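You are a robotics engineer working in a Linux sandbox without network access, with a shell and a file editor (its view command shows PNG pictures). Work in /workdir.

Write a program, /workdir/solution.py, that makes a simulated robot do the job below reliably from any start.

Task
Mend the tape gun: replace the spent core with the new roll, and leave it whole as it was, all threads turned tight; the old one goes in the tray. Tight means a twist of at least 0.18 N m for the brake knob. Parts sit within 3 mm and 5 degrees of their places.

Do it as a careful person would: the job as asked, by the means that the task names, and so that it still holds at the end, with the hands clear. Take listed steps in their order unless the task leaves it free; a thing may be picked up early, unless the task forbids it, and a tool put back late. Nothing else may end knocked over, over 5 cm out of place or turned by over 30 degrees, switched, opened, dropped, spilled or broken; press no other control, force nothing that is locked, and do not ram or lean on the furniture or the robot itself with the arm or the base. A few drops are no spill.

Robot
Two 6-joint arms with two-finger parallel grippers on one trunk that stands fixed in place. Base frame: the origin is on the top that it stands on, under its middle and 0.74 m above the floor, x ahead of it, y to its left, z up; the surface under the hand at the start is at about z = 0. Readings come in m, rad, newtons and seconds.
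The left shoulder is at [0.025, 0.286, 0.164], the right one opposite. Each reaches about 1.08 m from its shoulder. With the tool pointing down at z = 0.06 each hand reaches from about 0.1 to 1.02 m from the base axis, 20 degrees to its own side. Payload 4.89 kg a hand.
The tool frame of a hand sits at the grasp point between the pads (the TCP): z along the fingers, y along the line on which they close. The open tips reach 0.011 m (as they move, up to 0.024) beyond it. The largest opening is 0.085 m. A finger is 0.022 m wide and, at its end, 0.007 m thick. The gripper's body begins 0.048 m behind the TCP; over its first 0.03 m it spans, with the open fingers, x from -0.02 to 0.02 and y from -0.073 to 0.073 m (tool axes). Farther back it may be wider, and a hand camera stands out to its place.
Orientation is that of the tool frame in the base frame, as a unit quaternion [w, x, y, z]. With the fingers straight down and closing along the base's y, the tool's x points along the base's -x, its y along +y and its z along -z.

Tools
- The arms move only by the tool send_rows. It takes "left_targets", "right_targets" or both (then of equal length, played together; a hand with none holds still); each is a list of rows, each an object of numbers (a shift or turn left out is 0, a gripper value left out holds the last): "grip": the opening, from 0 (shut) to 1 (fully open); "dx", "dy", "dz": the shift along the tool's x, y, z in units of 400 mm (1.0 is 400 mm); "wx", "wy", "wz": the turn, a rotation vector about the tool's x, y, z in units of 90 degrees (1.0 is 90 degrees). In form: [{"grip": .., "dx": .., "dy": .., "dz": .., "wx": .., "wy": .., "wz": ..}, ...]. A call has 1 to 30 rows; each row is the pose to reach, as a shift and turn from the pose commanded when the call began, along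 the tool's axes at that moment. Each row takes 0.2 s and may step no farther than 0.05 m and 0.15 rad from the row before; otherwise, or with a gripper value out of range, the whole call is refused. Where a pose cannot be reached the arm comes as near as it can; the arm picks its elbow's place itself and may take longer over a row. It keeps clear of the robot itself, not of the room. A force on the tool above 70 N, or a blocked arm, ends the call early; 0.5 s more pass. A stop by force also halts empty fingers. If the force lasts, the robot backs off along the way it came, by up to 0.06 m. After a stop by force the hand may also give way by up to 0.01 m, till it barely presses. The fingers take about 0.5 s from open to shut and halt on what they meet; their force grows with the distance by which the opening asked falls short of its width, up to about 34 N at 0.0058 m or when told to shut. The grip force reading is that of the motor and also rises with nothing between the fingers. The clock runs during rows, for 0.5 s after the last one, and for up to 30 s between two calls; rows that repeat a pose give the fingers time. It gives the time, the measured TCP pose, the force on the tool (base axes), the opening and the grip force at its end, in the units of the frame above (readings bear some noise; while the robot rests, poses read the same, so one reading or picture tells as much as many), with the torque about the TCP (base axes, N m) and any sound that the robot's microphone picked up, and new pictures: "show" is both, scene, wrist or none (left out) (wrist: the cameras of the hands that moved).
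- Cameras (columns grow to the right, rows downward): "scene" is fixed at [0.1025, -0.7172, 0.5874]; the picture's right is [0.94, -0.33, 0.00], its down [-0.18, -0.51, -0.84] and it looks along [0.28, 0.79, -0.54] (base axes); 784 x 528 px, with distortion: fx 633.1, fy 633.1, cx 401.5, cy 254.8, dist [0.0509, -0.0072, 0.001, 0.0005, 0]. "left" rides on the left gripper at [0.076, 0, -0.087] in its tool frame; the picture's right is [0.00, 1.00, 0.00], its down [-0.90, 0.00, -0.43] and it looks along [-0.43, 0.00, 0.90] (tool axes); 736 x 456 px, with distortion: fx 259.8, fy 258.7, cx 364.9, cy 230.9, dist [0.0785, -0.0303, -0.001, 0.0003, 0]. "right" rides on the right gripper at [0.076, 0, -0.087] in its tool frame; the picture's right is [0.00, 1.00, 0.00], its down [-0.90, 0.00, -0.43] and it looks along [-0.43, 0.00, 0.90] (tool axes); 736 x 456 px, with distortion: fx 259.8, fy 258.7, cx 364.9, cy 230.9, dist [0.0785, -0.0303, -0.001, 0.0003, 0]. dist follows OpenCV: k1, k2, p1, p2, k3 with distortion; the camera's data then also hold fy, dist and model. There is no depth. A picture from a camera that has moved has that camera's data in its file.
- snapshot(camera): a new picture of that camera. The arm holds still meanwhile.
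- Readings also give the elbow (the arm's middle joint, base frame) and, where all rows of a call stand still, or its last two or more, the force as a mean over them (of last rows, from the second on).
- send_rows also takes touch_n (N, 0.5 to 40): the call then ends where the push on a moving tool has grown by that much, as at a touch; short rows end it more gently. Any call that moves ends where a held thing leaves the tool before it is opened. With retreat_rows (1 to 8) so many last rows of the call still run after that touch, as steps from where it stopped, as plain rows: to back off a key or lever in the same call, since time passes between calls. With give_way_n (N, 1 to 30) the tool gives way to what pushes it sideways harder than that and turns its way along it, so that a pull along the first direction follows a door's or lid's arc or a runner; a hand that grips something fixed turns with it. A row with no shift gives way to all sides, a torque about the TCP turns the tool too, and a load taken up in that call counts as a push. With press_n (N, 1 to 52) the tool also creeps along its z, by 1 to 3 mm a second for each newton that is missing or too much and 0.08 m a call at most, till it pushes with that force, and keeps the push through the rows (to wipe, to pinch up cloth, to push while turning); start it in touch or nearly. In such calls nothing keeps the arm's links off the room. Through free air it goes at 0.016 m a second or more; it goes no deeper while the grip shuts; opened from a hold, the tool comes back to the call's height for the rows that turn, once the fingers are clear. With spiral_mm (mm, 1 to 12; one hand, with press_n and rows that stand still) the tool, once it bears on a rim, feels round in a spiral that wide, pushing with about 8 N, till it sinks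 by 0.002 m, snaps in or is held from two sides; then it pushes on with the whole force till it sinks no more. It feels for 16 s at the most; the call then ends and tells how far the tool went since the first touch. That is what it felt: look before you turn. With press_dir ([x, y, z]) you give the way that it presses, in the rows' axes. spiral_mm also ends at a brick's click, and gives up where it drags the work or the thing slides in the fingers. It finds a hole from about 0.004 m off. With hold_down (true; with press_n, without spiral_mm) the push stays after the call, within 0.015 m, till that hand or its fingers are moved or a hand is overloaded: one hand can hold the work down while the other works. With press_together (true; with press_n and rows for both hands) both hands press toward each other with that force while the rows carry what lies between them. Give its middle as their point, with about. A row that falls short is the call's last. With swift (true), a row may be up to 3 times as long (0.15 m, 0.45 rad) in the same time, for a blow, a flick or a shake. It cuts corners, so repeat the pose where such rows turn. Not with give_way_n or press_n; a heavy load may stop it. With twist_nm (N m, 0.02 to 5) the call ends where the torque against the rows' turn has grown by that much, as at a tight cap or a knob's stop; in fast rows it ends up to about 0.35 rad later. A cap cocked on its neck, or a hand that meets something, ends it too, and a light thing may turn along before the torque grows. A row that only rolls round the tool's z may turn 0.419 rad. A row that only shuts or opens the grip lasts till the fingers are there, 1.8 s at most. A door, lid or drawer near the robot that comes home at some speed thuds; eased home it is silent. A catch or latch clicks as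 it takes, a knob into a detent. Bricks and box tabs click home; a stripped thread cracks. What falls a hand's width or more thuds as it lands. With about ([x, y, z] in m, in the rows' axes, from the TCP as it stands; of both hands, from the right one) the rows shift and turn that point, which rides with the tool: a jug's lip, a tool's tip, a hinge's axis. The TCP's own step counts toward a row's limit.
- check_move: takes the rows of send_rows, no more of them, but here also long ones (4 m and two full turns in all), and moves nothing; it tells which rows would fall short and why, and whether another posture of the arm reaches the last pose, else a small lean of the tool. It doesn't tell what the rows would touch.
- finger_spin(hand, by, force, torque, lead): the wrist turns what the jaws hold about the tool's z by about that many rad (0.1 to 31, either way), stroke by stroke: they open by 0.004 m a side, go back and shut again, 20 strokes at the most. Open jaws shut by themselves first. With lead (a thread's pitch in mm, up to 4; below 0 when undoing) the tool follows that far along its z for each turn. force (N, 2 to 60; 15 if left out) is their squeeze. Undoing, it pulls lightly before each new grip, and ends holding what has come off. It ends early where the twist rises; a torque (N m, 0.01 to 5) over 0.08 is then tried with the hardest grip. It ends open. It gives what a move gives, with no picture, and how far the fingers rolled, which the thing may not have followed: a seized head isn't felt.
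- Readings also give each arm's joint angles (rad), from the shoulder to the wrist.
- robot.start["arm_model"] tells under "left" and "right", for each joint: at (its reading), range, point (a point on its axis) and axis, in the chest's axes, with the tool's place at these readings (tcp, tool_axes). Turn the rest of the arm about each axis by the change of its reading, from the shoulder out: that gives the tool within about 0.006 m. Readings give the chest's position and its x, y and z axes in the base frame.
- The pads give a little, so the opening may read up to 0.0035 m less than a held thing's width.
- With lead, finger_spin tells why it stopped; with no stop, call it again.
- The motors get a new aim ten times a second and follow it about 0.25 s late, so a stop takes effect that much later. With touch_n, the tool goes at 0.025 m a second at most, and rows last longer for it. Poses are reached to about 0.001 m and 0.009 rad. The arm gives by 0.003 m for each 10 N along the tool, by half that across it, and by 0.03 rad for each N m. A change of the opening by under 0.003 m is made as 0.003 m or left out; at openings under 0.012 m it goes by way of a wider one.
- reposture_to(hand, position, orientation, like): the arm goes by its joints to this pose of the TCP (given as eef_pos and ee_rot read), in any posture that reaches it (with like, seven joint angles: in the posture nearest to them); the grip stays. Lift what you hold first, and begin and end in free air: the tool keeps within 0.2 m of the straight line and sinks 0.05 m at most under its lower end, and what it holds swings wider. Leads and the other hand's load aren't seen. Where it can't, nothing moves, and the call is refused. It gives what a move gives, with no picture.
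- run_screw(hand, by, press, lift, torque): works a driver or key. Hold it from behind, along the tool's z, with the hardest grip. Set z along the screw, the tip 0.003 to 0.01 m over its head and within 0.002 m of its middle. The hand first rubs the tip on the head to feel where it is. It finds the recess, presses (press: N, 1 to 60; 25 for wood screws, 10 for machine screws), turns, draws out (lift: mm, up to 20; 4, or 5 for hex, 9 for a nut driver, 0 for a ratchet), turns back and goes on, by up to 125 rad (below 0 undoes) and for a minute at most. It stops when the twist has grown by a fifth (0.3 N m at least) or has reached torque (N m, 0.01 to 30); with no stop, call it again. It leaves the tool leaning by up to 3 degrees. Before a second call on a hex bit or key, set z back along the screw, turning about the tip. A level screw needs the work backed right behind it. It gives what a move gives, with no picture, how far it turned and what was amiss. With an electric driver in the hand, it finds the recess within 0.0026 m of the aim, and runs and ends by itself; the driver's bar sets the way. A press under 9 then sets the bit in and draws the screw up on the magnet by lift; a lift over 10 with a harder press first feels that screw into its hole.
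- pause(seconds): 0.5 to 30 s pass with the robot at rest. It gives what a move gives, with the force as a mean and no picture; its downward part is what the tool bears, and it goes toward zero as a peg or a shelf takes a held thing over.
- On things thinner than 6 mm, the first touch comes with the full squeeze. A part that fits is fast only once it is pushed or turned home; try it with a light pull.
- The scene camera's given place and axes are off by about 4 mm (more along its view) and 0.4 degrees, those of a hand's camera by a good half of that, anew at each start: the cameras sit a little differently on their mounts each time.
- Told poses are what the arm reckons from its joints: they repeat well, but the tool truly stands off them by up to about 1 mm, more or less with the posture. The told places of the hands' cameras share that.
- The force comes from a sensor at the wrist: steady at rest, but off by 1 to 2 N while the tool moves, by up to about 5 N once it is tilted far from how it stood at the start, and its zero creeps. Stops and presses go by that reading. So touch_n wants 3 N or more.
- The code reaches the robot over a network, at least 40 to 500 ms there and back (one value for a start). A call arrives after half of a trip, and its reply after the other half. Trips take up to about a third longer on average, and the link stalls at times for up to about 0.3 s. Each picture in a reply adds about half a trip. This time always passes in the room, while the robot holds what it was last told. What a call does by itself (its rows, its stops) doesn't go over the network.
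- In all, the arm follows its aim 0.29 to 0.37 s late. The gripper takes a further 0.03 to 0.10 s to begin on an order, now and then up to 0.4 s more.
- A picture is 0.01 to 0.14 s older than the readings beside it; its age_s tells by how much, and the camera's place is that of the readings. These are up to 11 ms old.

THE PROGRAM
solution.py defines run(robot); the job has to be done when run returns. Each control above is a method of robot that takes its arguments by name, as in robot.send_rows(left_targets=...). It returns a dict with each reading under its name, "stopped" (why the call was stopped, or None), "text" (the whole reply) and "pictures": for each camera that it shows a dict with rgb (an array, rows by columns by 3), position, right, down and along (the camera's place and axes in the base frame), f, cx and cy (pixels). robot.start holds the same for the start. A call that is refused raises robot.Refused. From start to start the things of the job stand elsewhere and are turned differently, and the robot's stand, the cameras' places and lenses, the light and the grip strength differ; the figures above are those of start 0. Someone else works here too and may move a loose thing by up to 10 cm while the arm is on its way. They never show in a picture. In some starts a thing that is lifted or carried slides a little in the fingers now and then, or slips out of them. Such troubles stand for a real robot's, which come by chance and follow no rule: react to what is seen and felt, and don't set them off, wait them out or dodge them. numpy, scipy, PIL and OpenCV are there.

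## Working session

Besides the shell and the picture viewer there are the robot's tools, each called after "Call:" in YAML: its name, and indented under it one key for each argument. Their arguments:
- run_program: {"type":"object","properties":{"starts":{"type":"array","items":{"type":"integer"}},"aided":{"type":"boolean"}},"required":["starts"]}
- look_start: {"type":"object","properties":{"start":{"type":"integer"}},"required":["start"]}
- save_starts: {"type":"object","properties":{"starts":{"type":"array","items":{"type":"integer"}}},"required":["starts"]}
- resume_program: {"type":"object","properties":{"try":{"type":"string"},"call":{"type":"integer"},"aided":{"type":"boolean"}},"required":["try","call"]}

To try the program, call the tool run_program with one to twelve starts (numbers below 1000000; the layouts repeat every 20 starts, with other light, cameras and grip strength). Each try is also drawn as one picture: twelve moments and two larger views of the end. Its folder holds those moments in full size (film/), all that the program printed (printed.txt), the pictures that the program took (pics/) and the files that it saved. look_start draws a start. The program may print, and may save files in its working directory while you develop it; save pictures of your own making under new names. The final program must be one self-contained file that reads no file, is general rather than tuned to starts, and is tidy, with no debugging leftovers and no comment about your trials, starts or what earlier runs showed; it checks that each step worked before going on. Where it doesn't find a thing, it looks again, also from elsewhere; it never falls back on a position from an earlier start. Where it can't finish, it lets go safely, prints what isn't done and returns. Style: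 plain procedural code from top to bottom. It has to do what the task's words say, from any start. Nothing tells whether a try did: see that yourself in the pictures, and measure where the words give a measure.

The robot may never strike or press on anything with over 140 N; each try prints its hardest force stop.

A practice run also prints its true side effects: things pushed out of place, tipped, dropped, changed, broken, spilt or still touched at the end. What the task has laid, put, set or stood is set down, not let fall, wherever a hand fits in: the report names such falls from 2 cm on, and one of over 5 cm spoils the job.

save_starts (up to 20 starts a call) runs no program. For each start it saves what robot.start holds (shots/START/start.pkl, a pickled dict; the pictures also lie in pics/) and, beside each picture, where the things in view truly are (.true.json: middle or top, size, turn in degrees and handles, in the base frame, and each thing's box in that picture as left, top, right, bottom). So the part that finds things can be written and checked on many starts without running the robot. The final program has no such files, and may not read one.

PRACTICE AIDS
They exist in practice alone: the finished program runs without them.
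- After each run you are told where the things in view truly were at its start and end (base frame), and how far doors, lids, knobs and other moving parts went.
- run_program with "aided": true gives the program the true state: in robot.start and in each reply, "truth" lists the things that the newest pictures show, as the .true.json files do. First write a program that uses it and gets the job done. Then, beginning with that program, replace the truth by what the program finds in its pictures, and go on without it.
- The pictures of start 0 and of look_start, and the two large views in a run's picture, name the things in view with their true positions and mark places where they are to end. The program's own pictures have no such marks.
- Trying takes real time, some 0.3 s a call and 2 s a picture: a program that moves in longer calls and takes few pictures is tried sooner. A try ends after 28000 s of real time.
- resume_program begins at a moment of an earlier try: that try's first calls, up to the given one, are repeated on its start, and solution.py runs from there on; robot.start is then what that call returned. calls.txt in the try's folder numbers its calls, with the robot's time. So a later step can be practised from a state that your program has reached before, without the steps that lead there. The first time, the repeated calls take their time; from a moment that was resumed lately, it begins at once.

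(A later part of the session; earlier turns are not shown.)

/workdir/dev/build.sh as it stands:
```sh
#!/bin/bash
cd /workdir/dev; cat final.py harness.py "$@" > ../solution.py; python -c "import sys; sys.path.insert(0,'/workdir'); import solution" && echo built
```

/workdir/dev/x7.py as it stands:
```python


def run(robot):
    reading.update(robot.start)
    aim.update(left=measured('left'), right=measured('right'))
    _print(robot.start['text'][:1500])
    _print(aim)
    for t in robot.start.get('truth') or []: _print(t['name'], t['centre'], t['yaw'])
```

```bash
cd /workdir; grep -n "!!" runs/032_start513/log.txt; awk '/put_on\(roll\)/{f=1} f' runs/032_start513/log.txt | cut -c1-260 | head -230
```

```text
343:!! Trying to put the new roll on: the roll does not sit in its place.
533:!! Trying to screw the knob back tight: the right hand did not get through.
537:!! Trying to screw the knob back tight: the right hand did not get through.
541:!! Trying to screw the knob back tight: the right hand did not get through.
545:!! Trying to screw the knob back tight: the right hand did not get through.
549:!! Trying to screw the knob back tight: the right hand did not get through.
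553:!! Trying to screw the knob back tight: the right hand did not get through.
557:!! Trying to screw the knob back tight: the right hand did not get through.
561:!! While withdrawing: the right hand did not get through.
562:!! Not done: screw the knob back tight.
> put_on(roll)
 > confirm(roll)
  . #171 274s r [367.6 -238.5 134.4] [0.0 0.0 -0.1] F[0.4 0.9 -0.9] T[-0.13 0.06 0.00] w68.5  
  . #172 snap v025
  . #173 276s r [368.1 -238.7 134.2] [79.9 0.0 -0.0] F[-0.2 0.2 -0.6] T[-0.03 0.01 0.00] w68.5  
  . #174 snap v026
  = near() roll [369.7 -239.2 33.0] h-0.0 t0.0 q0.89 
  = near() roll [368.8 -239.8 38.0] h0.0 t0.0 q0.58 
  = near() roll [370.7 -238.3 28.0] h0.0 t0.0 q0.64 
  = measure(roll) [369.7 -239.3 33.1] h-0.0 t0.2 q0.89  
 > lay_out(roll)
 . #175 279s r [408.3 -78.9 134.8] [79.8 0.0 -0.0] F[-0.3 -0.2 -0.2] T[0.02 -0.04 0.00] w68.5  
 . #176 snap v027
 . #177 281s r [408.4 -79.1 134.7] [0.1 -0.1 -0.2] F[-0.3 -0.2 -0.5] T[0.03 -0.02 0.01] w68.5  
 . #178 snap v028
 = search() gun with knob [410.7 -80.1 -0.0] h80.4 t0.0 q0.35  
 = search() gun with disc [411.0 -79.4 0.0] h80.6 t0.0 q0.41  
 = search() gun with core [410.7 -78.6 -0.0] h80.9 t0.0 q0.39  
 = search() gun bare [410.1 -78.9 0.0] h81.0 t0.0 q0.62  
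 = stands_at(gun) True [410.1 -78.9 0.0] h81.0 t0.0 
 > pick(roll)
  = roomiest(roll) [417.1 -246.8 63.0] [81.0 -0.0 0.0] 0.0 
  . #180 285s r [417.4 -246.5 134.3] [81.1 0.1 -0.2] F[-0.5 0.6 -0.4] T[-0.08 -0.04 -0.02] w34.6  
  . #181 286s r [417.6 -246.4 97.5] [81.1 0.1 -0.2] F[-0.3 -0.1 0.1] T[0.02 -0.03 0.01] w34.6  
  . #182 snap v029
  = near() roll [369.9 -238.8 33.0] h0.0 t0.0 q0.84 
  . #183 288s r [417.6 -246.4 97.6] [81.1 0.1 -0.2] F[-0.4 0.1 -0.1] T[0.00 -0.02 0.01] w34.6  
  . #184 290s r [417.4 -246.3 62.8] [81.1 0.1 -0.2] F[-0.2 0.0 0.3] T[0.00 -0.01 0.01] w34.6 {'touch_n': 5} 
  . #185 291s r [417.5 -246.3 62.9] [81.1 0.1 -0.2] F[0.3 -0.3 1.9] T[0.10 0.30 0.06] w20.8  
 > slip_on(roll)
  = roomiest(roll) [457.5 -86.5 69.3] [81.0 0.0 -0.0] 0 
  . #187 293s r [417.6 -246.5 156.8] [81.1 0.1 -0.3] F[-0.6 0.2 -3.6] T[-0.05 -0.15 0.00] w22.7  
  . #188 295s r [457.0 -86.1 156.4] [81.1 0.1 -0.3] F[-0.1 0.3 -2.7] T[-0.06 -0.10 -0.01] w22.7  
  . #189 296s r [458.2 -86.6 126.3] [81.1 0.2 -0.1] F[0.6 -1.6 0.5] T[0.04 0.03 0.04] w21.1  
  . #190 snap v030
  = search() roll [410.8 -75.4 79.1] h81.1 t1.8 q0.63  
  = has_slid() True expected [410.8 -79.0 96.4] h0.1 t0.3 
  = roomiest(roll) [457.8 -88.8 86.7] [81.0 -1.5 0.2] 0 
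  . #192 298s r [457.0 -86.5 174.6] [81.1 0.1 -0.5] F[-0.1 0.2 -3.1] T[-0.04 -0.10 -0.01] w21.1  
  . #193 299s r [457.9 -88.8 174.9] [81.0 -1.5 0.1] F[-0.5 0.5 -3.3] T[-0.09 -0.16 0.01] w21.1  
  . #194 300s r [458.1 -88.8 142.7] [81.0 -1.5 0.0] F[0.1 0.1 -2.1] T[-0.03 -0.07 0.01] w21.1  
  . #195 302s r [458.0 -88.9 142.8] [81.0 -1.5 0.1] F[0.1 0.2 -2.1] T[-0.05 -0.07 0.02] w21.1  
  . #196 304s r [457.8 -88.7 115.2] [81.2 -1.4 0.3] F[-0.4 -0.2 -2.8] T[-0.05 -0.14 0.02] w20.8 {'touch_n': 5} stopped in row 2 (right hand): TOUCH; the commanded pose now lies on the row's line, as far along as the tool got
  . #197 305s r [457.8 -88.9 113.1] [81.2 -1.5 0.4] F[-0.3 -0.8 -3.0] T[-0.03 -0.14 0.04] w20.8 {'touch_n': 5} stopped in row 1 (right hand): TOUCH; the commanded pose now lies on the row's line, as far along as the tool got
  . #198 320s r [455.3 -91.7 93.3] [84.4 5.2 5.5] F[0.2 0.0 -1.9] T[-0.04 -0.07 0.04] w20.8 {'press_n': 6, 'spiral_mm': 5} the right tool went since the first touch: [-0.0031, -0.0027, -0.0187] | stopped in row 4 (right hand): it sank and bears again, or is he
  . #199 321s r [455.5 -91.5 92.1] [84.4 5.1 5.4] F[-0.2 0.2 -3.1] T[-0.04 -0.12 0.02] w21.1 {'touch_n': 5} stopped in row 1 (right hand): TOUCH; the commanded pose now lies on the row's line, as far along as the tool got
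  . #200 322s r [455.5 -91.4 92.5] [84.5 5.3 5.6] F[-0.4 0.1 -0.6] T[-0.01 -0.03 0.03] w33.6  
  . #201 323s r [455.3 -91.7 127.4] [84.5 5.3 5.6] F[-0.1 0.1 -0.8] T[0.01 0.02 0.01] w33.6  
 > confirm(roll)
  . #202 324s r [455.2 -91.6 135.1] [84.5 5.3 5.6] F[-0.3 0.1 -1.2] T[0.02 -0.01 0.01] w33.6  
  . #203 325s r [402.9 -79.3 135.0] [79.9 -0.0 -0.2] F[0.3 0.2 -0.4] T[-0.02 0.05 0.03] w68.5  
  . #204 snap v031
  . #205 327s r [403.0 -79.4 135.0] [-0.1 -0.1 -0.1] F[-0.1 0.0 -0.4] T[0.01 0.00 0.01] w68.5  
  . #206 snap v032
  = near() roll [406.3 -83.5 49.8] h84.0 t8.5 q0.34 
  = near() roll [408.1 -80.4 55.1] h84.0 t8.5 q0.40 
  = near() roll [405.6 -82.2 45.0] h84.0 t8.5 q0.33 
  = measure(roll) [408.4 -79.2 54.9] h83.5 t12.3 q0.43  
 > hunt(roll)
  . #207 329s r [303.2 -79.4 220.3] [0.0 -0.2 20.0] F[0.3 0.7 -1.3] T[-0.06 0.11 0.10] w85.1  
  . #208 snap v033
  . #209 331s r [383.1 -169.3 220.6] [-0.1 -0.1 20.1] F[-0.8 0.5 -0.8] T[-0.05 -0.05 0.09] w85.1  
  . #210 snap v034
  . #211 333s r [433.1 -79.0 220.4] [0.0 -0.2 20.1] F[-0.4 -0.2 -0.8] T[0.04 -0.03 0.06] w85.1  
  . #212 snap v035
  . #213 335s r [383.3 10.8 220.3] [0.0 -0.2 20.1] F[0.4 0.0 -0.8] T[0.04 0.07 0.05] w85.1  
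  . #214 snap v036
  = search() roll [407.0 -78.5 58.4] h-1.7 t28.7 q0.81  20.6cpu
  = candidates(roll) [407.0 -78.5 58.4] h-1.7 t28.7 20.8cpu
  > confirm(roll)
   . #215 358s r [406.4 -78.9 135.3] [-0.0 0.0 0.1] F[-0.6 0.5 -0.2] T[-0.07 -0.06 0.00] w68.5  
   . #216 snap v037
   . #217 360s r [406.4 -78.8 135.1] [79.9 -0.1 0.1] F[-0.2 0.3 -0.2] T[-0.06 -0.01 0.01] w68.5  
   . #218 snap v038
   = near() roll [407.1 -78.3 58.5] h-1.7 t28.7 q0.83 
   = near() roll [405.8 -78.3 64.4] h-1.7 t28.7 q0.44 
   = near() roll [407.4 -77.9 53.0] h-1.7 t28.7 q0.52 
   = measure(roll) [407.3 -78.2 57.5] h-1.8 t28.5 q0.84  
!! Trying to put the new roll on: the roll does not sit in its place.
> back_off()
 . #219 361s r [406.4 -78.8 135.1] [79.9 -0.1 0.1] F[0.0 0.1 -0.2] T[-0.02 0.03 0.02] w80.3  
 . #220 362s r [406.3 -78.7 220.3] [79.9 0.0 0.2] F[-0.4 0.6 -1.1] T[-0.08 -0.02 -0.01] w80.3  
> put_on(roll)
 > confirm(roll)
  . #221 364s r [407.8 -78.1 135.2] [79.9 -0.1 0.1] F[0.2 0.1 0.2] T[-0.02 0.04 0.03] w68.5  
  . #222 snap v039
  . #223 366s r [407.8 -78.2 135.2] [0.0 0.0 -0.0] F[0.2 0.1 0.1] T[-0.03 0.04 0.00] w68.5  
  . #224 snap v040
  = near() roll [407.4 -78.2 57.5] h-1.8 t28.5 q0.84 
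  = near() roll [406.4 -78.5 63.1] h-1.8 t28.5 q0.45 
  = near() roll [408.2 -77.8 51.9] h-1.8 t28.5 q0.50 
  = measure(roll) [407.1 -78.2 58.4] h-1.6 t28.7 q0.84  
 > lay_out(roll)
  > pick(roll)
   = roomiest(roll) [457.1 -97.8 76.5] [81.0 28.1 5.9] 0.0 
   . #226 367s r [407.9 -78.1 150.1] [0.1 0.0 -0.1] F[-0.3 0.4 -0.6] T[-0.06 -0.02 0.00] w68.5  
   . #227 371s r [461.2 -114.0 150.3] [80.9 28.4 5.9] F[-0.1 1.0 0.1] T[-0.12 0.03 0.02] w34.6  
   . #228 372s r [460.7 -113.6 106.8] [81.0 28.1 5.9] F[0.8 0.8 0.5] T[-0.11 0.12 0.07] w34.6  
   . #229 snap v041
   = near() roll [407.3 -78.6 58.1] h-1.6 t28.7 q0.79 
   . #230 373s r [461.8 -114.0 107.2] [80.9 28.2 5.7] F[0.4 0.9 0.3] T[-0.11 0.09 0.06] w34.6  
   . #231 374s r [460.3 -114.5 106.9] [80.9 28.2 5.7] F[0.9 0.6 0.3] T[-0.08 0.15 0.09] w34.6  
   . #232 377s r [456.2 -98.1 76.7] [80.9 28.2 5.7] F[0.3 0.4 0.3] T[-0.04 0.06 0.04] w34.6 {'touch_n': 5} 
   . #233 378s r [456.2 -98.1 76.6] [81.4 28.0 5.9] F[0.6 0.7 0.3] T[-0.06 0.08 0.03] w20.8  
  = free_spot() [370.1 -248.9 9.0] 
  > set_down()
   = roomiest(roll) [417.5 -256.5 63.3] [81.0 -0.0 -0.0] 0 
   . #235 380s r [456.4 -98.5 152.8] [81.3 28.1 6.0] F[0.4 0.7 -2.6] T[-0.09 -0.02 0.05] w20.8  
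   . #236 382s r [417.1 -256.9 153.4] [81.3 0.0 0.3] F[0.1 0.8 -3.1] T[-0.13 -0.07 0.02] w20.8  
   . #237 383s r [417.9 -257.0 115.0] [81.3 0.0 0.2] F[-0.2 0.0 -2.5] T[-0.02 -0.11 0.02] w20.8  
   . #238 386s r [417.7 -256.7 71.7] [81.3 0.0 0.2] F[0.0 0.2 -2.2] T[-0.04 -0.10 0.01] w20.8 {'touch_n': 4} 
   . #239 388s r [417.8 -256.4 64.2] [81.3 0.0 0.2] F[-0.1 0.3 -2.7] T[-0.05 -0.10 0.01] w20.8 {'touch_n': 4} stopped in row 7 (right hand): TOUCH; the commanded pose now lies on the row's line, as far along as the tool got
   . #240 389s r [417.8 -256.4 64.2] [81.3 0.0 0.2] F[0.0 0.1 -0.2] T[-0.01 0.01 0.02] w32.3  
   . #241 390s r [418.0 -256.6 99.6] [81.2 0.1 0.1] F[-0.6 0.8 -1.0] T[-0.11 -0.08 0.01] w32.3  
  > confirm(roll)
   . #242 391s r [417.2 -256.7 134.9] [81.2 0.1 0.1] F[-0.1 0.5 -0.6] T[-0.06 0.00 0.00] w32.3  
   . #243 392s r [370.3 -249.3 134.9] [79.9 0.2 -0.0] F[0.2 0.1 -0.5] T[-0.01 0.05 0.00] w68.5  
   . #244 snap v042
   . #245 394s r [370.4 -249.4 134.8] [-0.3 -0.2 -0.2] F[0.1 0.4 -0.7] T[-0.05 0.02 0.00] w68.5  
   . #246 snap v043
   = near() roll [371.6 -249.6 34.1] h0.4 t0.2 q0.89 
   = near() roll [369.1 -251.9 39.1] h0.4 t0.2 q0.56 
   = near() roll [372.6 -248.7 29.1] h0.4 t0.2 q0.72 
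   = measure(roll) [372.0 -249.6 33.0] h0.4 t0.3 q0.90  
 . #247 397s r [409.7 -79.5 134.8] [-0.2 -0.2 -0.2] F[-0.3 -0.5 -0.1] T[0.06 -0.03 0.01] w68.5  
 . #248 snap v044
 . #249 399s r [410.0 -79.0 134.7] [79.8 0.2 -0.1] F[-0.1 -0.4 -0.8] T[0.06 -0.01 0.00] w68.5  
 . #250 snap v045
 = search() gun with knob [397.0 -64.7 -0.0] h93.4 t0.0 q0.14  
 = search() gun with disc [396.3 -65.0 -0.0] h93.1 t0.0 q0.11  
 = search() gun with core [429.9 -57.0 0.0] h94.0 t0.0 q0.10  
 = search() gun bare [418.5 -90.2 -0.0] h75.5 t0.0 q0.09  
 = stands_at(gun) False [410.1 -78.9 0.0] h81.0 t0.0 
 . #251 403s r [429.5 -150.8 350.0] [-0.2 0.0 20.0] F[-0.3 1.2 -1.4] T[-0.13 0.03 0.11] w85.1  
 . #252 snap v046
 . #253 406s r [430.8 149.6 349.6] [-0.2 0.0 20.0] F[0.1 -0.2 -0.8] T[0.06 0.05 0.05] w85.1  
 . #254 snap v047
 = search() gun with knob [424.5 -5.0 0.0] h116.1 t0.0 q0.47  
 = search() gun with disc [425.7 -6.4 0.0] h115.4 t0.0 q0.52  
 . #255 410s r [425.3 -6.7 134.9] [-0.1 -0.1 -0.1] F[-0.5 0.4 -0.2] T[-0.05 -0.04 0.02] w68.5  
 . #256 snap v048
 . #257 412s r [426.4 -7.0 134.9] [79.7 -0.0 -0.2] F[-0.3 0.9 -0.3] T[-0.12 -0.02 0.01] w68.5  
 . #258 snap v049
 = search() gun with knob [424.2 -6.8 -0.0] h115.4 t0.0 q0.29  
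 = search() gun with disc [424.3 -5.6 0.0] h115.7 t0.0 q0.38  
 = search() gun with core [425.6 -5.9 -0.0] h115.2 t0.0 q0.37  
 = search() gun bare [424.7 -5.9 -0.0] h115.7 t0.0 q0.61  
 = stands_at(gun) True [424.7 -5.9 -0.0] h115.7 t0.0 
 > pick(roll)
  = roomiest(roll) [415.2 -228.7 63.0] [115.7 -0.0 -0.0] 0.0 
  . #260 416s r [414.5 -228.9 134.8] [115.5 -0.1 0.2] F[-0.4 0.7 -0.6] T[-0.10 -0.03 0.00] w34.6  
  . #261 417s r [415.0 -228.8 98.2] [115.5 -0.1 0.2] F[-0.5 0.1 0.1] T[-0.02 -0.06 0.00] w34.6  
  . #262 snap v050
  = near() roll [372.0 -249.3 33.0] h-0.0 t0.0 q0.86 
  . #263 418s r [415.1 -228.8 98.3] [115.5 -0.2 0.1] F[-0.7 0.2 0.1] T[-0.03 -0.09 0.01] w34.6  
  . #264 420s r [415.3 -228.7 63.4] [115.5 -0.2 0.1] F[-0.1 0.3 0.7] T[-0.04 0.02 0.00] w34.6 {'touch_n': 5} 
  . #265 422s r [415.0 -228.7 62.6] [115.5 -0.2 0.1] F[-0.9 -0.3 0.4] T[0.04 -0.07 0.01] w20.8  
 > slip_on(roll)
  = roomiest(roll) [467.9 14.9 69.9] [115.7 0.0 -0.0] 0 
  . #267 424s r [414.6 -228.7 157.9] [115.5 0.1 -0.1] F[-0.4 0.3 -3.5] T[0.00 -0.14 0.00] w20.8  
  . #268 426s r [468.3 14.6 157.7] [115.5 0.1 -0.1] F[-0.4 -0.2 -2.8] T[0.06 -0.14 0.00] w20.8  
  . #269 427s r [468.6 14.5 125.6] [115.5 0.1 -0.1] F[-0.9 -0.2 -2.4] T[0.07 -0.21 0.01] w20.8  
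  . #270 snap v051
  = search() roll [426.4 -5.3 96.0] h115.5 t0.6 q0.74  
  = has_slid() False expected [425.3 -6.1 95.1] h-0.2 t0.1 
  . #271 429s r [468.6 14.5 125.7] [115.5 0.1 -0.1] F[-0.9 -0.1 -2.4] T[0.07 -0.21 0.01] w20.8  
  . #272 430s r [467.7 15.0 125.8] [115.5 0.1 -0.1] F[-0.4 -0.2 -2.6] T[0.07 -0.15 0.01] w20.8  
  . #273 433s r [467.9 15.2 69.0] [115.5 0.1 -0.1] F[-0.4 -0.1 -2.5] T[0.05 -0.13 0.00] w20.8 {'touch_n': 5} stopped in row 2 (right hand): TOUCH; the commanded pose now lies on the row's line, as far along as the tool got
  . #274 434s r [467.9 15.2 69.0] [115.5 0.1 -0.1] F[-0.2 0.1 0.0] T[-0.03 -0.01 0.01] w32.3  
  . #275 436s r [468.0 15.1 104.0] [115.5 0.1 -0.1] F[-0.2 0.5 -0.8] T[-0.07 -0.02 0.01] w32.3  
 > confirm(roll)
  . #276 436s r [467.6 14.7 135.3] [115.5 0.1 -0.1] F[-0.2 -0.4 -0.6] T[0.05 0.01 -0.01] w32.3  
  . #277 438s r [425.2 -5.3 135.4] [80.2 -0.3 0.0] F[-0.4 0.1 -0.5] T[-0.01 -0.04 0.00] w68.5  
  . #278 snap v052
  . #279 440s r [424.8 -5.8 135.2] [0.2 -0.2 0.2] F[-0.1 0.5 -0.3] T[-0.07 0.02 0.01] w68.5  
  . #280 snap v053
  = near() roll [426.4 -4.9 38.5] h-0.2 t0.1 q0.86 
  = near() roll [425.3 -5.8 43.5] h-0.2 t0.1 q0.58 
  = near() roll [428.7 -2.8 33.5] h-0.2 t0.1 q0.55 
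  = measure(roll) [426.2 -5.2 39.3] h-0.2 t0.5 q0.85  
  = search() gun with knob [430.4 2.7 -0.0] h120.9 t0.0 q0.37  
  = search() gun with disc [425.1 -5.8 0.0] h115.9 t0.0 q0.35  
  = search() gun with core [426.3 -5.0 -0.0] h115.8 t0.0 q0.76  
  = search() gun bare [426.3 -4.3 -0.0] h115.9 t0.0 q0.49  
  = stands_at(gun) True [426.3 -5.0 -0.0] h115.8 t0.0 
> put_on(disc)
 > confirm(disc)
  . #281 444s r [241.5 -171.7 135.7] [0.5 -0.1 0.2] F[0.2 0.5 -0.1] T[-0.08 0.05 0.00] w68.5  
  . #282 snap v054
  . #283 446s r [241.3 -172.4 135.8] [80.2 -0.2 -0.1] F[-0.1 0.5 -0.7] T[-0.06 0.00 0.01] w68.5  
  . #284 snap v055
  = near() disc [240.3 -170.9 16.5] h-0.0 t0.0 q0.77 
  = near() disc [238.5 -173.0 21.5] h0.0 t0.0 q0.58 
  = near() disc [241.4 -170.4 11.5] h0.0 t0.0 q0.70 
  = measure(disc) [240.4 -170.9 16.5] h-0.0 t1.1 q0.79  
 > lay_out(disc)
 . #285 449s r [426.3 -5.0 135.6] [80.0 -0.4 -0.0] F[-0.5 -0.1 -0.3] T[0.01 -0.08 0.00] w68.5  
 . #286 snap v056
 . #287 451s r [426.3 -5.1 135.6] [0.2 -0.2 0.2] F[-1.1 0.1 -0.2] T[-0.01 -0.14 0.00] w68.5  
 . #288 snap v057
 = search() gun with knob [430.9 2.6 -0.0] h120.8 t0.0 q0.38  
 = search() gun with disc [431.0 2.5 -0.0] h120.7 t0.0 q0.36  
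 = search() gun with core [426.4 -5.1 -0.0] h115.7 t0.0 q0.76  
 = search() gun bare [426.4 -4.4 -0.0] h115.9 t0.0 q0.49  
 = stands_at(gun) True [426.4 -5.1 -0.0] h115.7 t0.0 
 > pick(disc)
  = roomiest(disc) [240.3 -170.9 38.0] [115.7 -0.0 0.0] 0.0 
  . #290 456s r [241.2 -171.7 135.6] [115.9 -0.1 -0.2] F[0.0 0.4 -0.4] T[-0.05 0.03 0.01] w46.4  
  . #291 457s r [240.7 -172.6 73.9] [115.9 -0.3 0.0] F[-0.4 -0.3 0.1] T[0.05 -0.04 0.01] w46.4  
  . #292 snap v058
  = near() disc [239.7 -170.8 16.5] h-0.0 t0.0 q0.80 
  . #293 458s r [240.7 -172.6 74.0] [115.9 -0.2 -0.1] F[-0.3 -0.1 0.2] T[0.01 -0.02 0.01] w46.4  
  . #294 460s r [239.7 -170.1 72.9] [115.9 -0.2 -0.1] F[-0.3 0.1 -0.2] T[-0.01 -0.03 0.01] w46.4  
  . #295 462s r [240.0 -171.1 38.3] [115.8 -0.0 0.4] F[-0.6 0.2 0.2] T[-0.03 -0.05 0.01] w46.4 {'touch_n': 5} 
  . #296 463s r [240.1 -171.0 38.5] [115.8 0.1 0.4] F[-1.1 -0.1 2.5] T[-0.09 0.09 0.01] w25.9  
 > slip_on(disc)
  = roomiest(disc) [426.4 -5.1 92.6] [115.7 -0.0 -0.0] 0 
  . #298 465s r [239.9 -170.1 132.9] [115.8 0.1 0.4] F[-0.6 0.0 -1.7] T[0.00 -0.06 0.00] w25.9  
  . #299 468s r [426.0 -4.6 132.4] [115.9 0.1 0.4] F[-0.9 -0.3 -0.8] T[0.03 -0.10 0.00] w25.9  
  . #300 469s r [426.0 -4.6 129.4] [115.8 0.1 0.4] F[-0.5 0.0 -0.3] T[0.00 -0.05 0.03] w25.9  
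  . #301 snap v059
  = search() disc [426.7 -5.0 108.3] h115.8 t0.4 q0.79  
  = has_slid() False expected [425.9 -4.6 107.6] h0.1 t0.4 
  . #302 470s r [426.0 -4.6 129.4] [115.8 0.1 0.4] F[-0.3 0.1 -0.1] T[0.02 -0.02 0.03] w25.9  
  . #303 471s r [427.0 -5.1 129.2] [115.9 -0.2 -0.1] F[-0.8 -0.3 -0.4] T[0.03 -0.09 0.00] w25.9  
  . #304 473s r [426.8 -5.1 119.9] [115.9 -0.2 -0.1] F[-0.8 0.2 -0.3] T[-0.06 -0.03 0.01] w25.6 {'touch_n': 5} stopped in row 1 (right hand): TOUCH; the commanded pose now lies on the row's line, as far along as the tool got
  . #305 474s r [426.5 -5.2 119.5] [115.8 -0.3 0.0] F[-1.3 0.4 0.0] T[-0.05 0.00 0.02] w25.6 {'touch_n': 5} stopped in row 1 (right hand): TOUCH; the commanded pose now lies on the row's line, as far along as the tool got
  . #306 479s r [426.3 -5.4 92.5] [115.7 -0.1 -0.6] F[-0.4 -0.2 0.3] T[0.03 -0.01 0.00] w25.6 {'press_n': 6, 'spiral_mm': 5} the right tool went since the first touch: [0.0, -0.0003, -0.0263] | stopped in row 4 (right hand): it sank and bears again, or is held
  . #307 480s r [426.3 -5.3 92.5] [115.7 -0.1 -0.6] F[0.0 0.1 -0.3] T[0.00 0.01 -0.01] w25.6 {'touch_n': 5} stopped in row 1 (right hand): TOUCH; the commanded pose now lies on the row's line, as far along as the tool got
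  . #308 481s r [426.3 -5.3 92.4] [115.7 -0.1 -0.6] F[-0.2 0.1 0.0] T[-0.01 -0.02 -0.01] w37.8  
```

View /workdir/runs/032_start513/film.png

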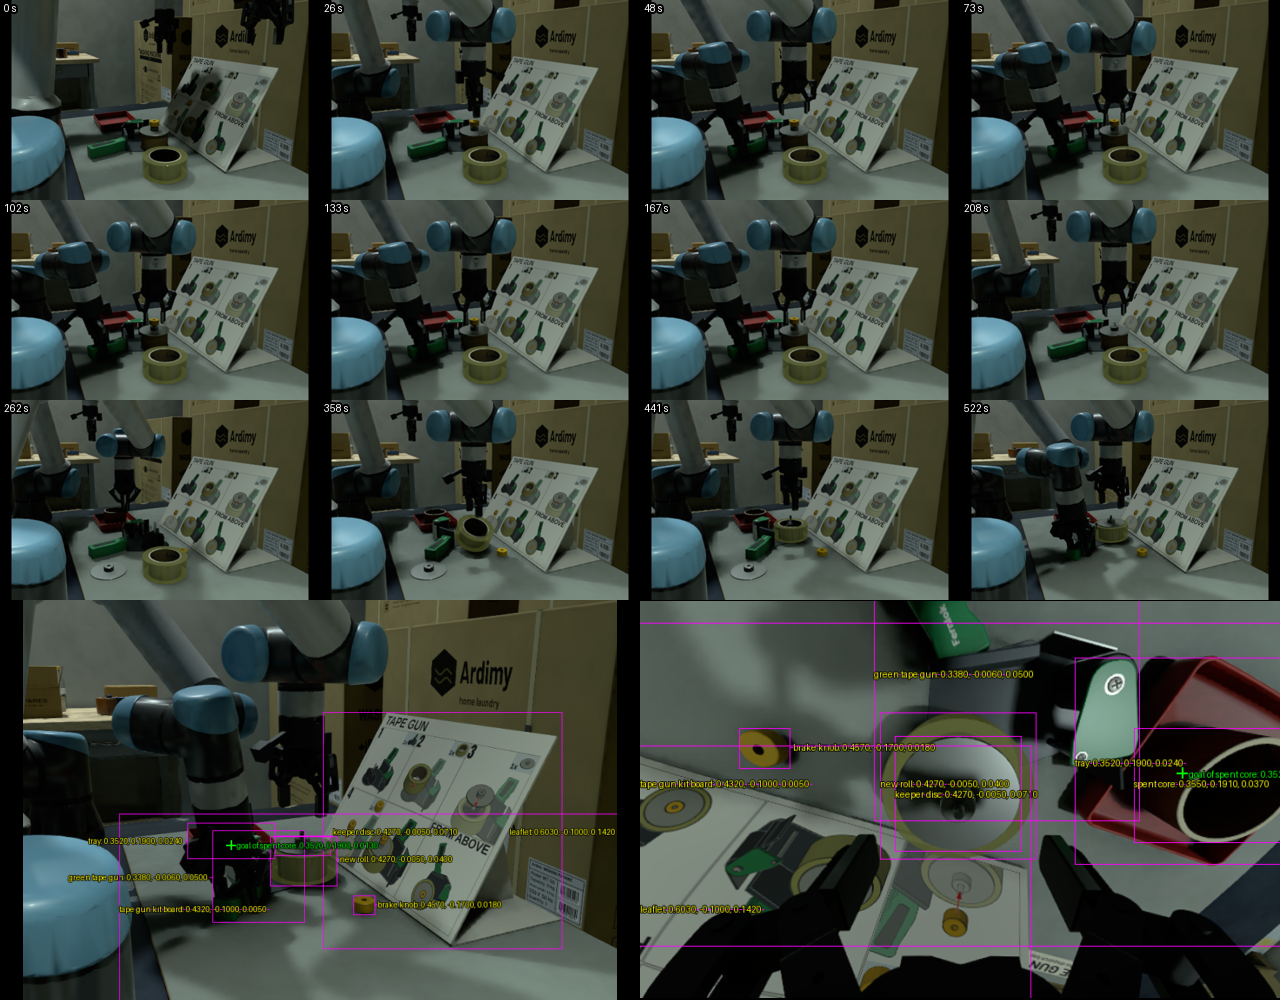

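```bash
cd /workdir; sed -n 505,562p runs/032_start513/log.txt | cut -c1-420; dev/build.sh x7.py
```

```text
  = measure(disc) [428.0 -4.9 71.2] h0.0 t1.2 q0.79  
  = search() gun with knob [427.6 -5.1 0.0] h115.5 t0.0 q0.62  
  = search() gun with disc [427.6 -5.1 0.0] h115.5 t0.0 q0.74  
  = search() gun with core [427.6 -4.9 0.0] h115.5 t0.0 q0.22  
  = search() gun bare [427.6 -4.4 0.0] h115.7 t0.0 q0.31  
  = stands_at(gun) True [427.6 -5.1 0.0] h115.5 t0.0 
> screw_on()
 > confirm(knob)
  . #315 490s r [457.9 -169.2 135.1] [0.0 0.1 -0.0] F[-0.8 0.9 -0.9] T[-0.12 -0.08 -0.01] w67.5  
  . #316 snap v062
  . #317 492s r [457.9 -169.4 135.0] [80.0 0.0 0.2] F[-0.5 0.9 -0.4] T[-0.11 -0.04 0.01] w67.5  
  . #318 snap v063
  = near() knob [458.2 -169.6 18.0] h-0.0 t0.0 q0.91 
  = near() knob [459.1 -169.2 18.0] h-180.0 t180.0 q0.63 
  = near() knob [457.2 -170.8 23.0] h-0.0 t0.0 q0.84 
  = near() knob [458.2 -169.6 23.0] h180.0 t180.0 q0.66 
  = near() knob [458.8 -167.8 13.0] h0.0 t0.0 q0.82 
  = near() knob [461.0 -169.3 13.0] h180.0 t180.0 q0.52 
  = measure(knob) [458.0 -169.8 17.9] h-0.0 t1.9 q0.91  
 > start_knob()
  > lay_out(knob)
  . #319 497s l [285.0 30.5 219.6] [46.2 0.2 -0.4] F[0.6 0.9 -0.6] T[-0.13 0.09 -0.01] w64.3  
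  . #320 499s l [272.1 -103.9 118.8] [46.3 8.6 -8.5] F[0.5 0.8 -0.3] T[-0.12 0.06 0.00] w64.3  
  . #321 503s l [286.8 -89.7 39.6] [46.3 8.6 -8.5] F[0.6 0.0 0.4] T[-0.02 0.10 0.05] w64.3 {'touch_n': 6} 
  . #322 505s l [286.6 -89.9 39.7] [46.3 8.6 -8.5] F[-0.3 1.7 4.0] T[-0.11 -0.01 0.15] w37.1  
  . #323 507s r [427.9 -4.3 135.1] [80.0 0.0 0.2] F[0.1 0.0 -0.8] T[0.00 0.01 0.02] w67.5  
  . #324 snap v064
  . #325 509s r [427.6 -4.1 135.0] [19.8 0.0 -0.1] F[-0.7 -0.4 -0.9] T[0.06 -0.08 0.00] w67.5  right hand out of reach, approached as far as the arm can: row 4 (row 4: the arm would meet the other arm; short by 0.0 m and 0.07 rad)
!! Trying to screw the knob back tight: the right hand did not get through.
> back_off()
 . #326 510s r [427.6 -4.1 135.0] [19.8 0.0 -0.1] F[-0.5 -0.4 -0.5] T[0.06 -0.06 0.01] w79.7  
 . #327 511s r [427.6 -4.1 135.0] [19.8 0.0 -0.1] F[-0.6 -0.4 -0.6] T[0.06 -0.06 0.01] w79.7  right hand out of reach, approached as far as the arm can: row 1 (row 1: the arm would meet the other arm; short by 0.028 m and 0.0 rad)
!! Trying to screw the knob back tight: the right hand did not get through.
> back_off()
 . #328 512s r [427.6 -4.1 135.0] [19.8 0.0 -0.1] F[-0.2 -0.6 -0.6] T[0.09 -0.01 0.00] w85.1  
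 . #329 513s r [427.6 -4.1 135.0] [19.8 0.0 -0.1] F[-0.3 -0.4 -0.6] T[0.06 -0.03 0.00] w85.1  right hand out of reach, approached as far as the arm can: row 1 (row 1: the arm would meet the other arm; short by 0.028 m and 0.0 rad)
!! Trying to screw the knob back tight: the right hand did not get through.
> back_off()
 . #330 514s r [427.6 -4.1 135.0] [19.8 0.0 -0.1] F[-0.5 -0.3 -0.7] T[0.04 -0.06 0.00] w85.1  
 . #331 515s r [427.6 -4.1 135.0] [19.8 0.0 -0.1] F[-0.5 -0.4 -0.5] T[0.07 -0.05 0.01] w85.1  right hand out of reach, approached as far as the arm can: row 1 (row 1: the arm would meet the other arm; short by 0.028 m and 0.0 rad)
!! Trying to screw the knob back tight: the right hand did not get through.
> back_off()
 . #332 516s r [427.6 -4.1 135.0] [19.8 0.0 -0.1] F[-0.4 -0.2 -0.8] T[0.03 -0.05 0.00] w85.1  
 . #333 516s r [427.6 -4.1 135.0] [19.8 0.0 -0.1] F[-0.4 -0.5 -0.7] T[0.09 -0.05 0.01] w85.1  right hand out of reach, approached as far as the arm can: row 1 (row 1: the arm would meet the other arm; short by 0.028 m and 0.0 rad)
!! Trying to screw the knob back tight: the right hand did not get through.
> back_off()
 . #334 518s r [427.6 -4.1 135.0] [19.8 0.0 -0.1] F[-0.4 -0.2 -0.7] T[0.03 -0.05 -0.01] w85.1  
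 . #335 518s r [427.6 -4.1 135.0] [19.8 0.0 -0.1] F[-0.6 -0.3 -0.6] T[0.06 -0.08 0.01] w85.1  right hand out of reach, approached as far as the arm can: row 1 (row 1: the arm would meet the other arm; short by 0.028 m and 0.0 rad)
!! Trying to screw the knob back tight: the right hand did not get through.
> back_off()
 . #336 519s r [427.6 -4.1 135.0] [19.8 0.0 -0.1] F[-0.6 -0.3 -0.7] T[0.04 -0.07 0.00] w85.1  
 . #337 520s r [427.6 -4.1 135.0] [19.8 0.0 -0.1] F[-0.4 -0.4 -0.6] T[0.07 -0.04 0.00] w85.1  right hand out of reach, approached as far as the arm can: row 1 (row 1: the arm would meet the other arm; short by 0.028 m and 0.0 rad)
!! Trying to screw the knob back tight: the right hand did not get through.
> back_off()
 . #338 521s r [427.6 -4.1 135.0] [19.8 0.0 -0.1] F[-0.6 -0.4 -0.7] T[0.07 -0.06 0.00] w85.1  
 . #339 522s r [427.6 -4.1 135.0] [19.8 0.0 -0.1] F[-0.5 -0.2 -0.6] T[0.03 -0.06 0.00] w85.1  right hand out of reach, approached as far as the arm can: row 1 (row 1: the arm would meet the other arm; short by 0.028 m and 0.0 rad)
!! While withdrawing: the right hand did not get through.
!! Not done: screw the knob back tight.
built
```

Call:
resume_program:
  try: "032_start513"
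  call: 187
  aided: true

```text
start 513: the program crashed; ended at 293 s after 0 calls; force stops 0; side effects: reload roll is still touched; picture: runs/033_start513/film.png
truly, at the start (base frame, m): new roll middle [0.369, -0.239, 0.033], turned 74.0 degrees; keeper disc middle [0.407, -0.08, 0.071], turned 80.0 degrees; brake knob middle [0.407, -0.08, 0.087], turned 80.0 degrees; spent core middle [0.407, -0.08, 0.04], turned 80.0 degrees; reload scrap top [0.352, 0.19, 0.013], turned -90.0 degrees; leaflet middle [0.603, -0.1, 0.142], turned -90.0 degrees; tray middle [0.352, 0.19, 0.024], turned -90.0 degrees; green tape gun middle [0.335, -0.029, 0.05], turned 80.0 degrees; tape gun kit board middle [0.432, -0.1, 0.005], turned -90.0 degrees
truly, at the end (base frame, m): new roll middle [0.378, -0.24, 0.107], turned 73.0 degrees; keeper disc middle [0.239, -0.171, 0.017], turned 80.0 degrees; brake knob middle [0.457, -0.17, 0.018], turned -161.0 degrees; spent core middle [0.355, 0.191, 0.037], turned 79.0 degrees; reload scrap top [0.352, 0.19, 0.013], turned -90.0 degrees; tape gun kit board middle [0.432, -0.1, 0.005], turned -90.0 degrees; leaflet middle [0.603, -0.1, 0.142], turned -90.0 degrees; green tape gun middle [0.337, -0.029, 0.05], turned 81.0 degrees
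clock: 293.1
left_eef_pos: [0.3606, 0.6199, 0.34]
left_ee_rot: [0.003, 0.0, 1.0, 0.0]
left_wrist_force: [0.3, 0.0, -1.2]
left_wrist_torque: [-0.01, 0.02, 0.01]
left_grip_width: 0.0643
left_gripper_force: 0.2
left_joint angles: [-0.97, -0.379, 0.0, 1.892, 1.515, 1.567, -0.97]
left_elbow: [-0.0232, 0.286, 0.5589]
right_eef_pos: [0.4174, -0.2467, 0.1568]
right_ee_rot: [0.003, -0.649, 0.76, -0.001]
right_wrist_force: [-0.6, 0.2, -3.6]
right_wrist_torque: [-0.05, -0.15, 0.0]
right_grip_width: 0.0227
right_gripper_force: 29.7
right_joint angles: [0.106, -0.175, 0.0, 2.234, 2.066, 1.569, -1.307]
right_elbow: [-0.014, -0.4211, 0.5829]
right joints allow a turn about the tool's z of: [4.363, -1.745]
chest position: [-0.0001, 0.0001, 0.1639]
chest axes: [[1.0, 0.0, 0.0], [0.0, 1.0, 0.0], [0.0, 0.0, 1.0]]
{'left': array([ 0.3606,  0.6199,  0.34  ,  0.    ,  0.    , -0.3438]), 'right': array([ 0.4174, -0.2467,  0.1568, 80.9912,  0.1362, -0.336 ])}
new roll [0.378, -0.24, 0.108] 73.0
keeper disc [0.239, -0.171, 0.017] 80.0
brake knob [0.457, -0.17, 0.018] -161.0
spent core [0.355, 0.191, 0.037] 79.0
Traceback (most recent call last):
  File "solution.py", line 1147, in run
    for t in robot.start.get('truth') or []: _print(t['name'], t['centre'], t['yaw'])
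                                                               ~^^^^^^^^^^
KeyError: 'centre'
```

Call:
resume_program:
  try: "032_start513"
  call: 188
  aided: true

```text
start 513: the program crashed; ended at 295 s after 0 calls; force stops 0; side effects: reload roll is still touched; picture: runs/034_start513/film.png
truly, at the start (base frame, m): new roll middle [0.369, -0.239, 0.033], turned 74.0 degrees; keeper disc middle [0.407, -0.08, 0.071], turned 80.0 degrees; brake knob middle [0.407, -0.08, 0.087], turned 80.0 degrees; spent core middle [0.407, -0.08, 0.04], turned 80.0 degrees; reload scrap top [0.352, 0.19, 0.013], turned -90.0 degrees; leaflet middle [0.603, -0.1, 0.142], turned -90.0 degrees; tray middle [0.352, 0.19, 0.024], turned -90.0 degrees; green tape gun middle [0.335, -0.029, 0.05], turned 80.0 degrees; tape gun kit board middle [0.432, -0.1, 0.005], turned -90.0 degrees
truly, at the end (base frame, m): new roll middle [0.417, -0.079, 0.107], turned 73.0 degrees; keeper disc middle [0.239, -0.171, 0.017], turned 80.0 degrees; brake knob middle [0.457, -0.17, 0.018], turned -161.0 degrees; spent core middle [0.355, 0.191, 0.037], turned 79.0 degrees; reload scrap top [0.352, 0.19, 0.013], turned -90.0 degrees; leaflet middle [0.603, -0.1, 0.142], turned -90.0 degrees; tape gun kit board middle [0.432, -0.1, 0.005], turned -90.0 degrees; green tape gun middle [0.336, -0.01, 0.05], turned 110.0 degrees; tray middle [0.352, 0.19, 0.024], turned -90.0 degrees
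clock: 295.0
left_eef_pos: [0.3605, 0.62, 0.34]
left_ee_rot: [0.003, 0.0, 1.0, 0.0]
left_wrist_force: [0.3, -0.1, -0.9]
left_wrist_torque: [0.0, 0.03, 0.02]
left_grip_width: 0.0643
left_gripper_force: 0.2
left_joint angles: [-0.97, -0.379, 0.0, 1.892, 1.515, 1.567, -0.972]
left_elbow: [-0.0232, 0.286, 0.5589]
right_eef_pos: [0.457, -0.0864, 0.1565]
right_ee_rot: [0.003, -0.649, 0.76, -0.001]
right_wrist_force: [-0.1, 0.3, -2.7]
right_wrist_torque: [-0.06, -0.1, -0.01]
right_grip_width: 0.0227
right_gripper_force: 29.8
right_joint angles: [0.438, 0.131, 0.0, 1.939, 2.077, 1.571, -0.976]
right_elbow: [0.107, -0.3901, 0.5849]
right joints allow a turn about the tool's z of: [4.014, -2.094]
chest position: [-0.0001, 0.0001, 0.1639]
chest axes: [[1.0, 0.0001, 0.0], [-0.0001, 1.0, 0.0], [0.0, 0.0, 1.0]]
{'left': array([ 0.3605,  0.62  ,  0.34  ,  0.    ,  0.    , -0.3438]), 'right': array([ 0.457 , -0.0864,  0.1565, 80.9912,  0.1362, -0.336 ])}
new roll [0.417, -0.079, 0.107] 73.0
keeper disc [0.239, -0.171, 0.017] 80.0
brake knob [0.457, -0.17, 0.018] -161.0
spent core [0.355, 0.191, 0.037] 79.0
Traceback (most recent call last):
  File "solution.py", line 1147, in run
    for t in robot.start.get('truth') or []: _print(t['name'], t['centre'], t['yaw'])
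                                                               ~^^^^^^^^^^
KeyError: 'centre'
```

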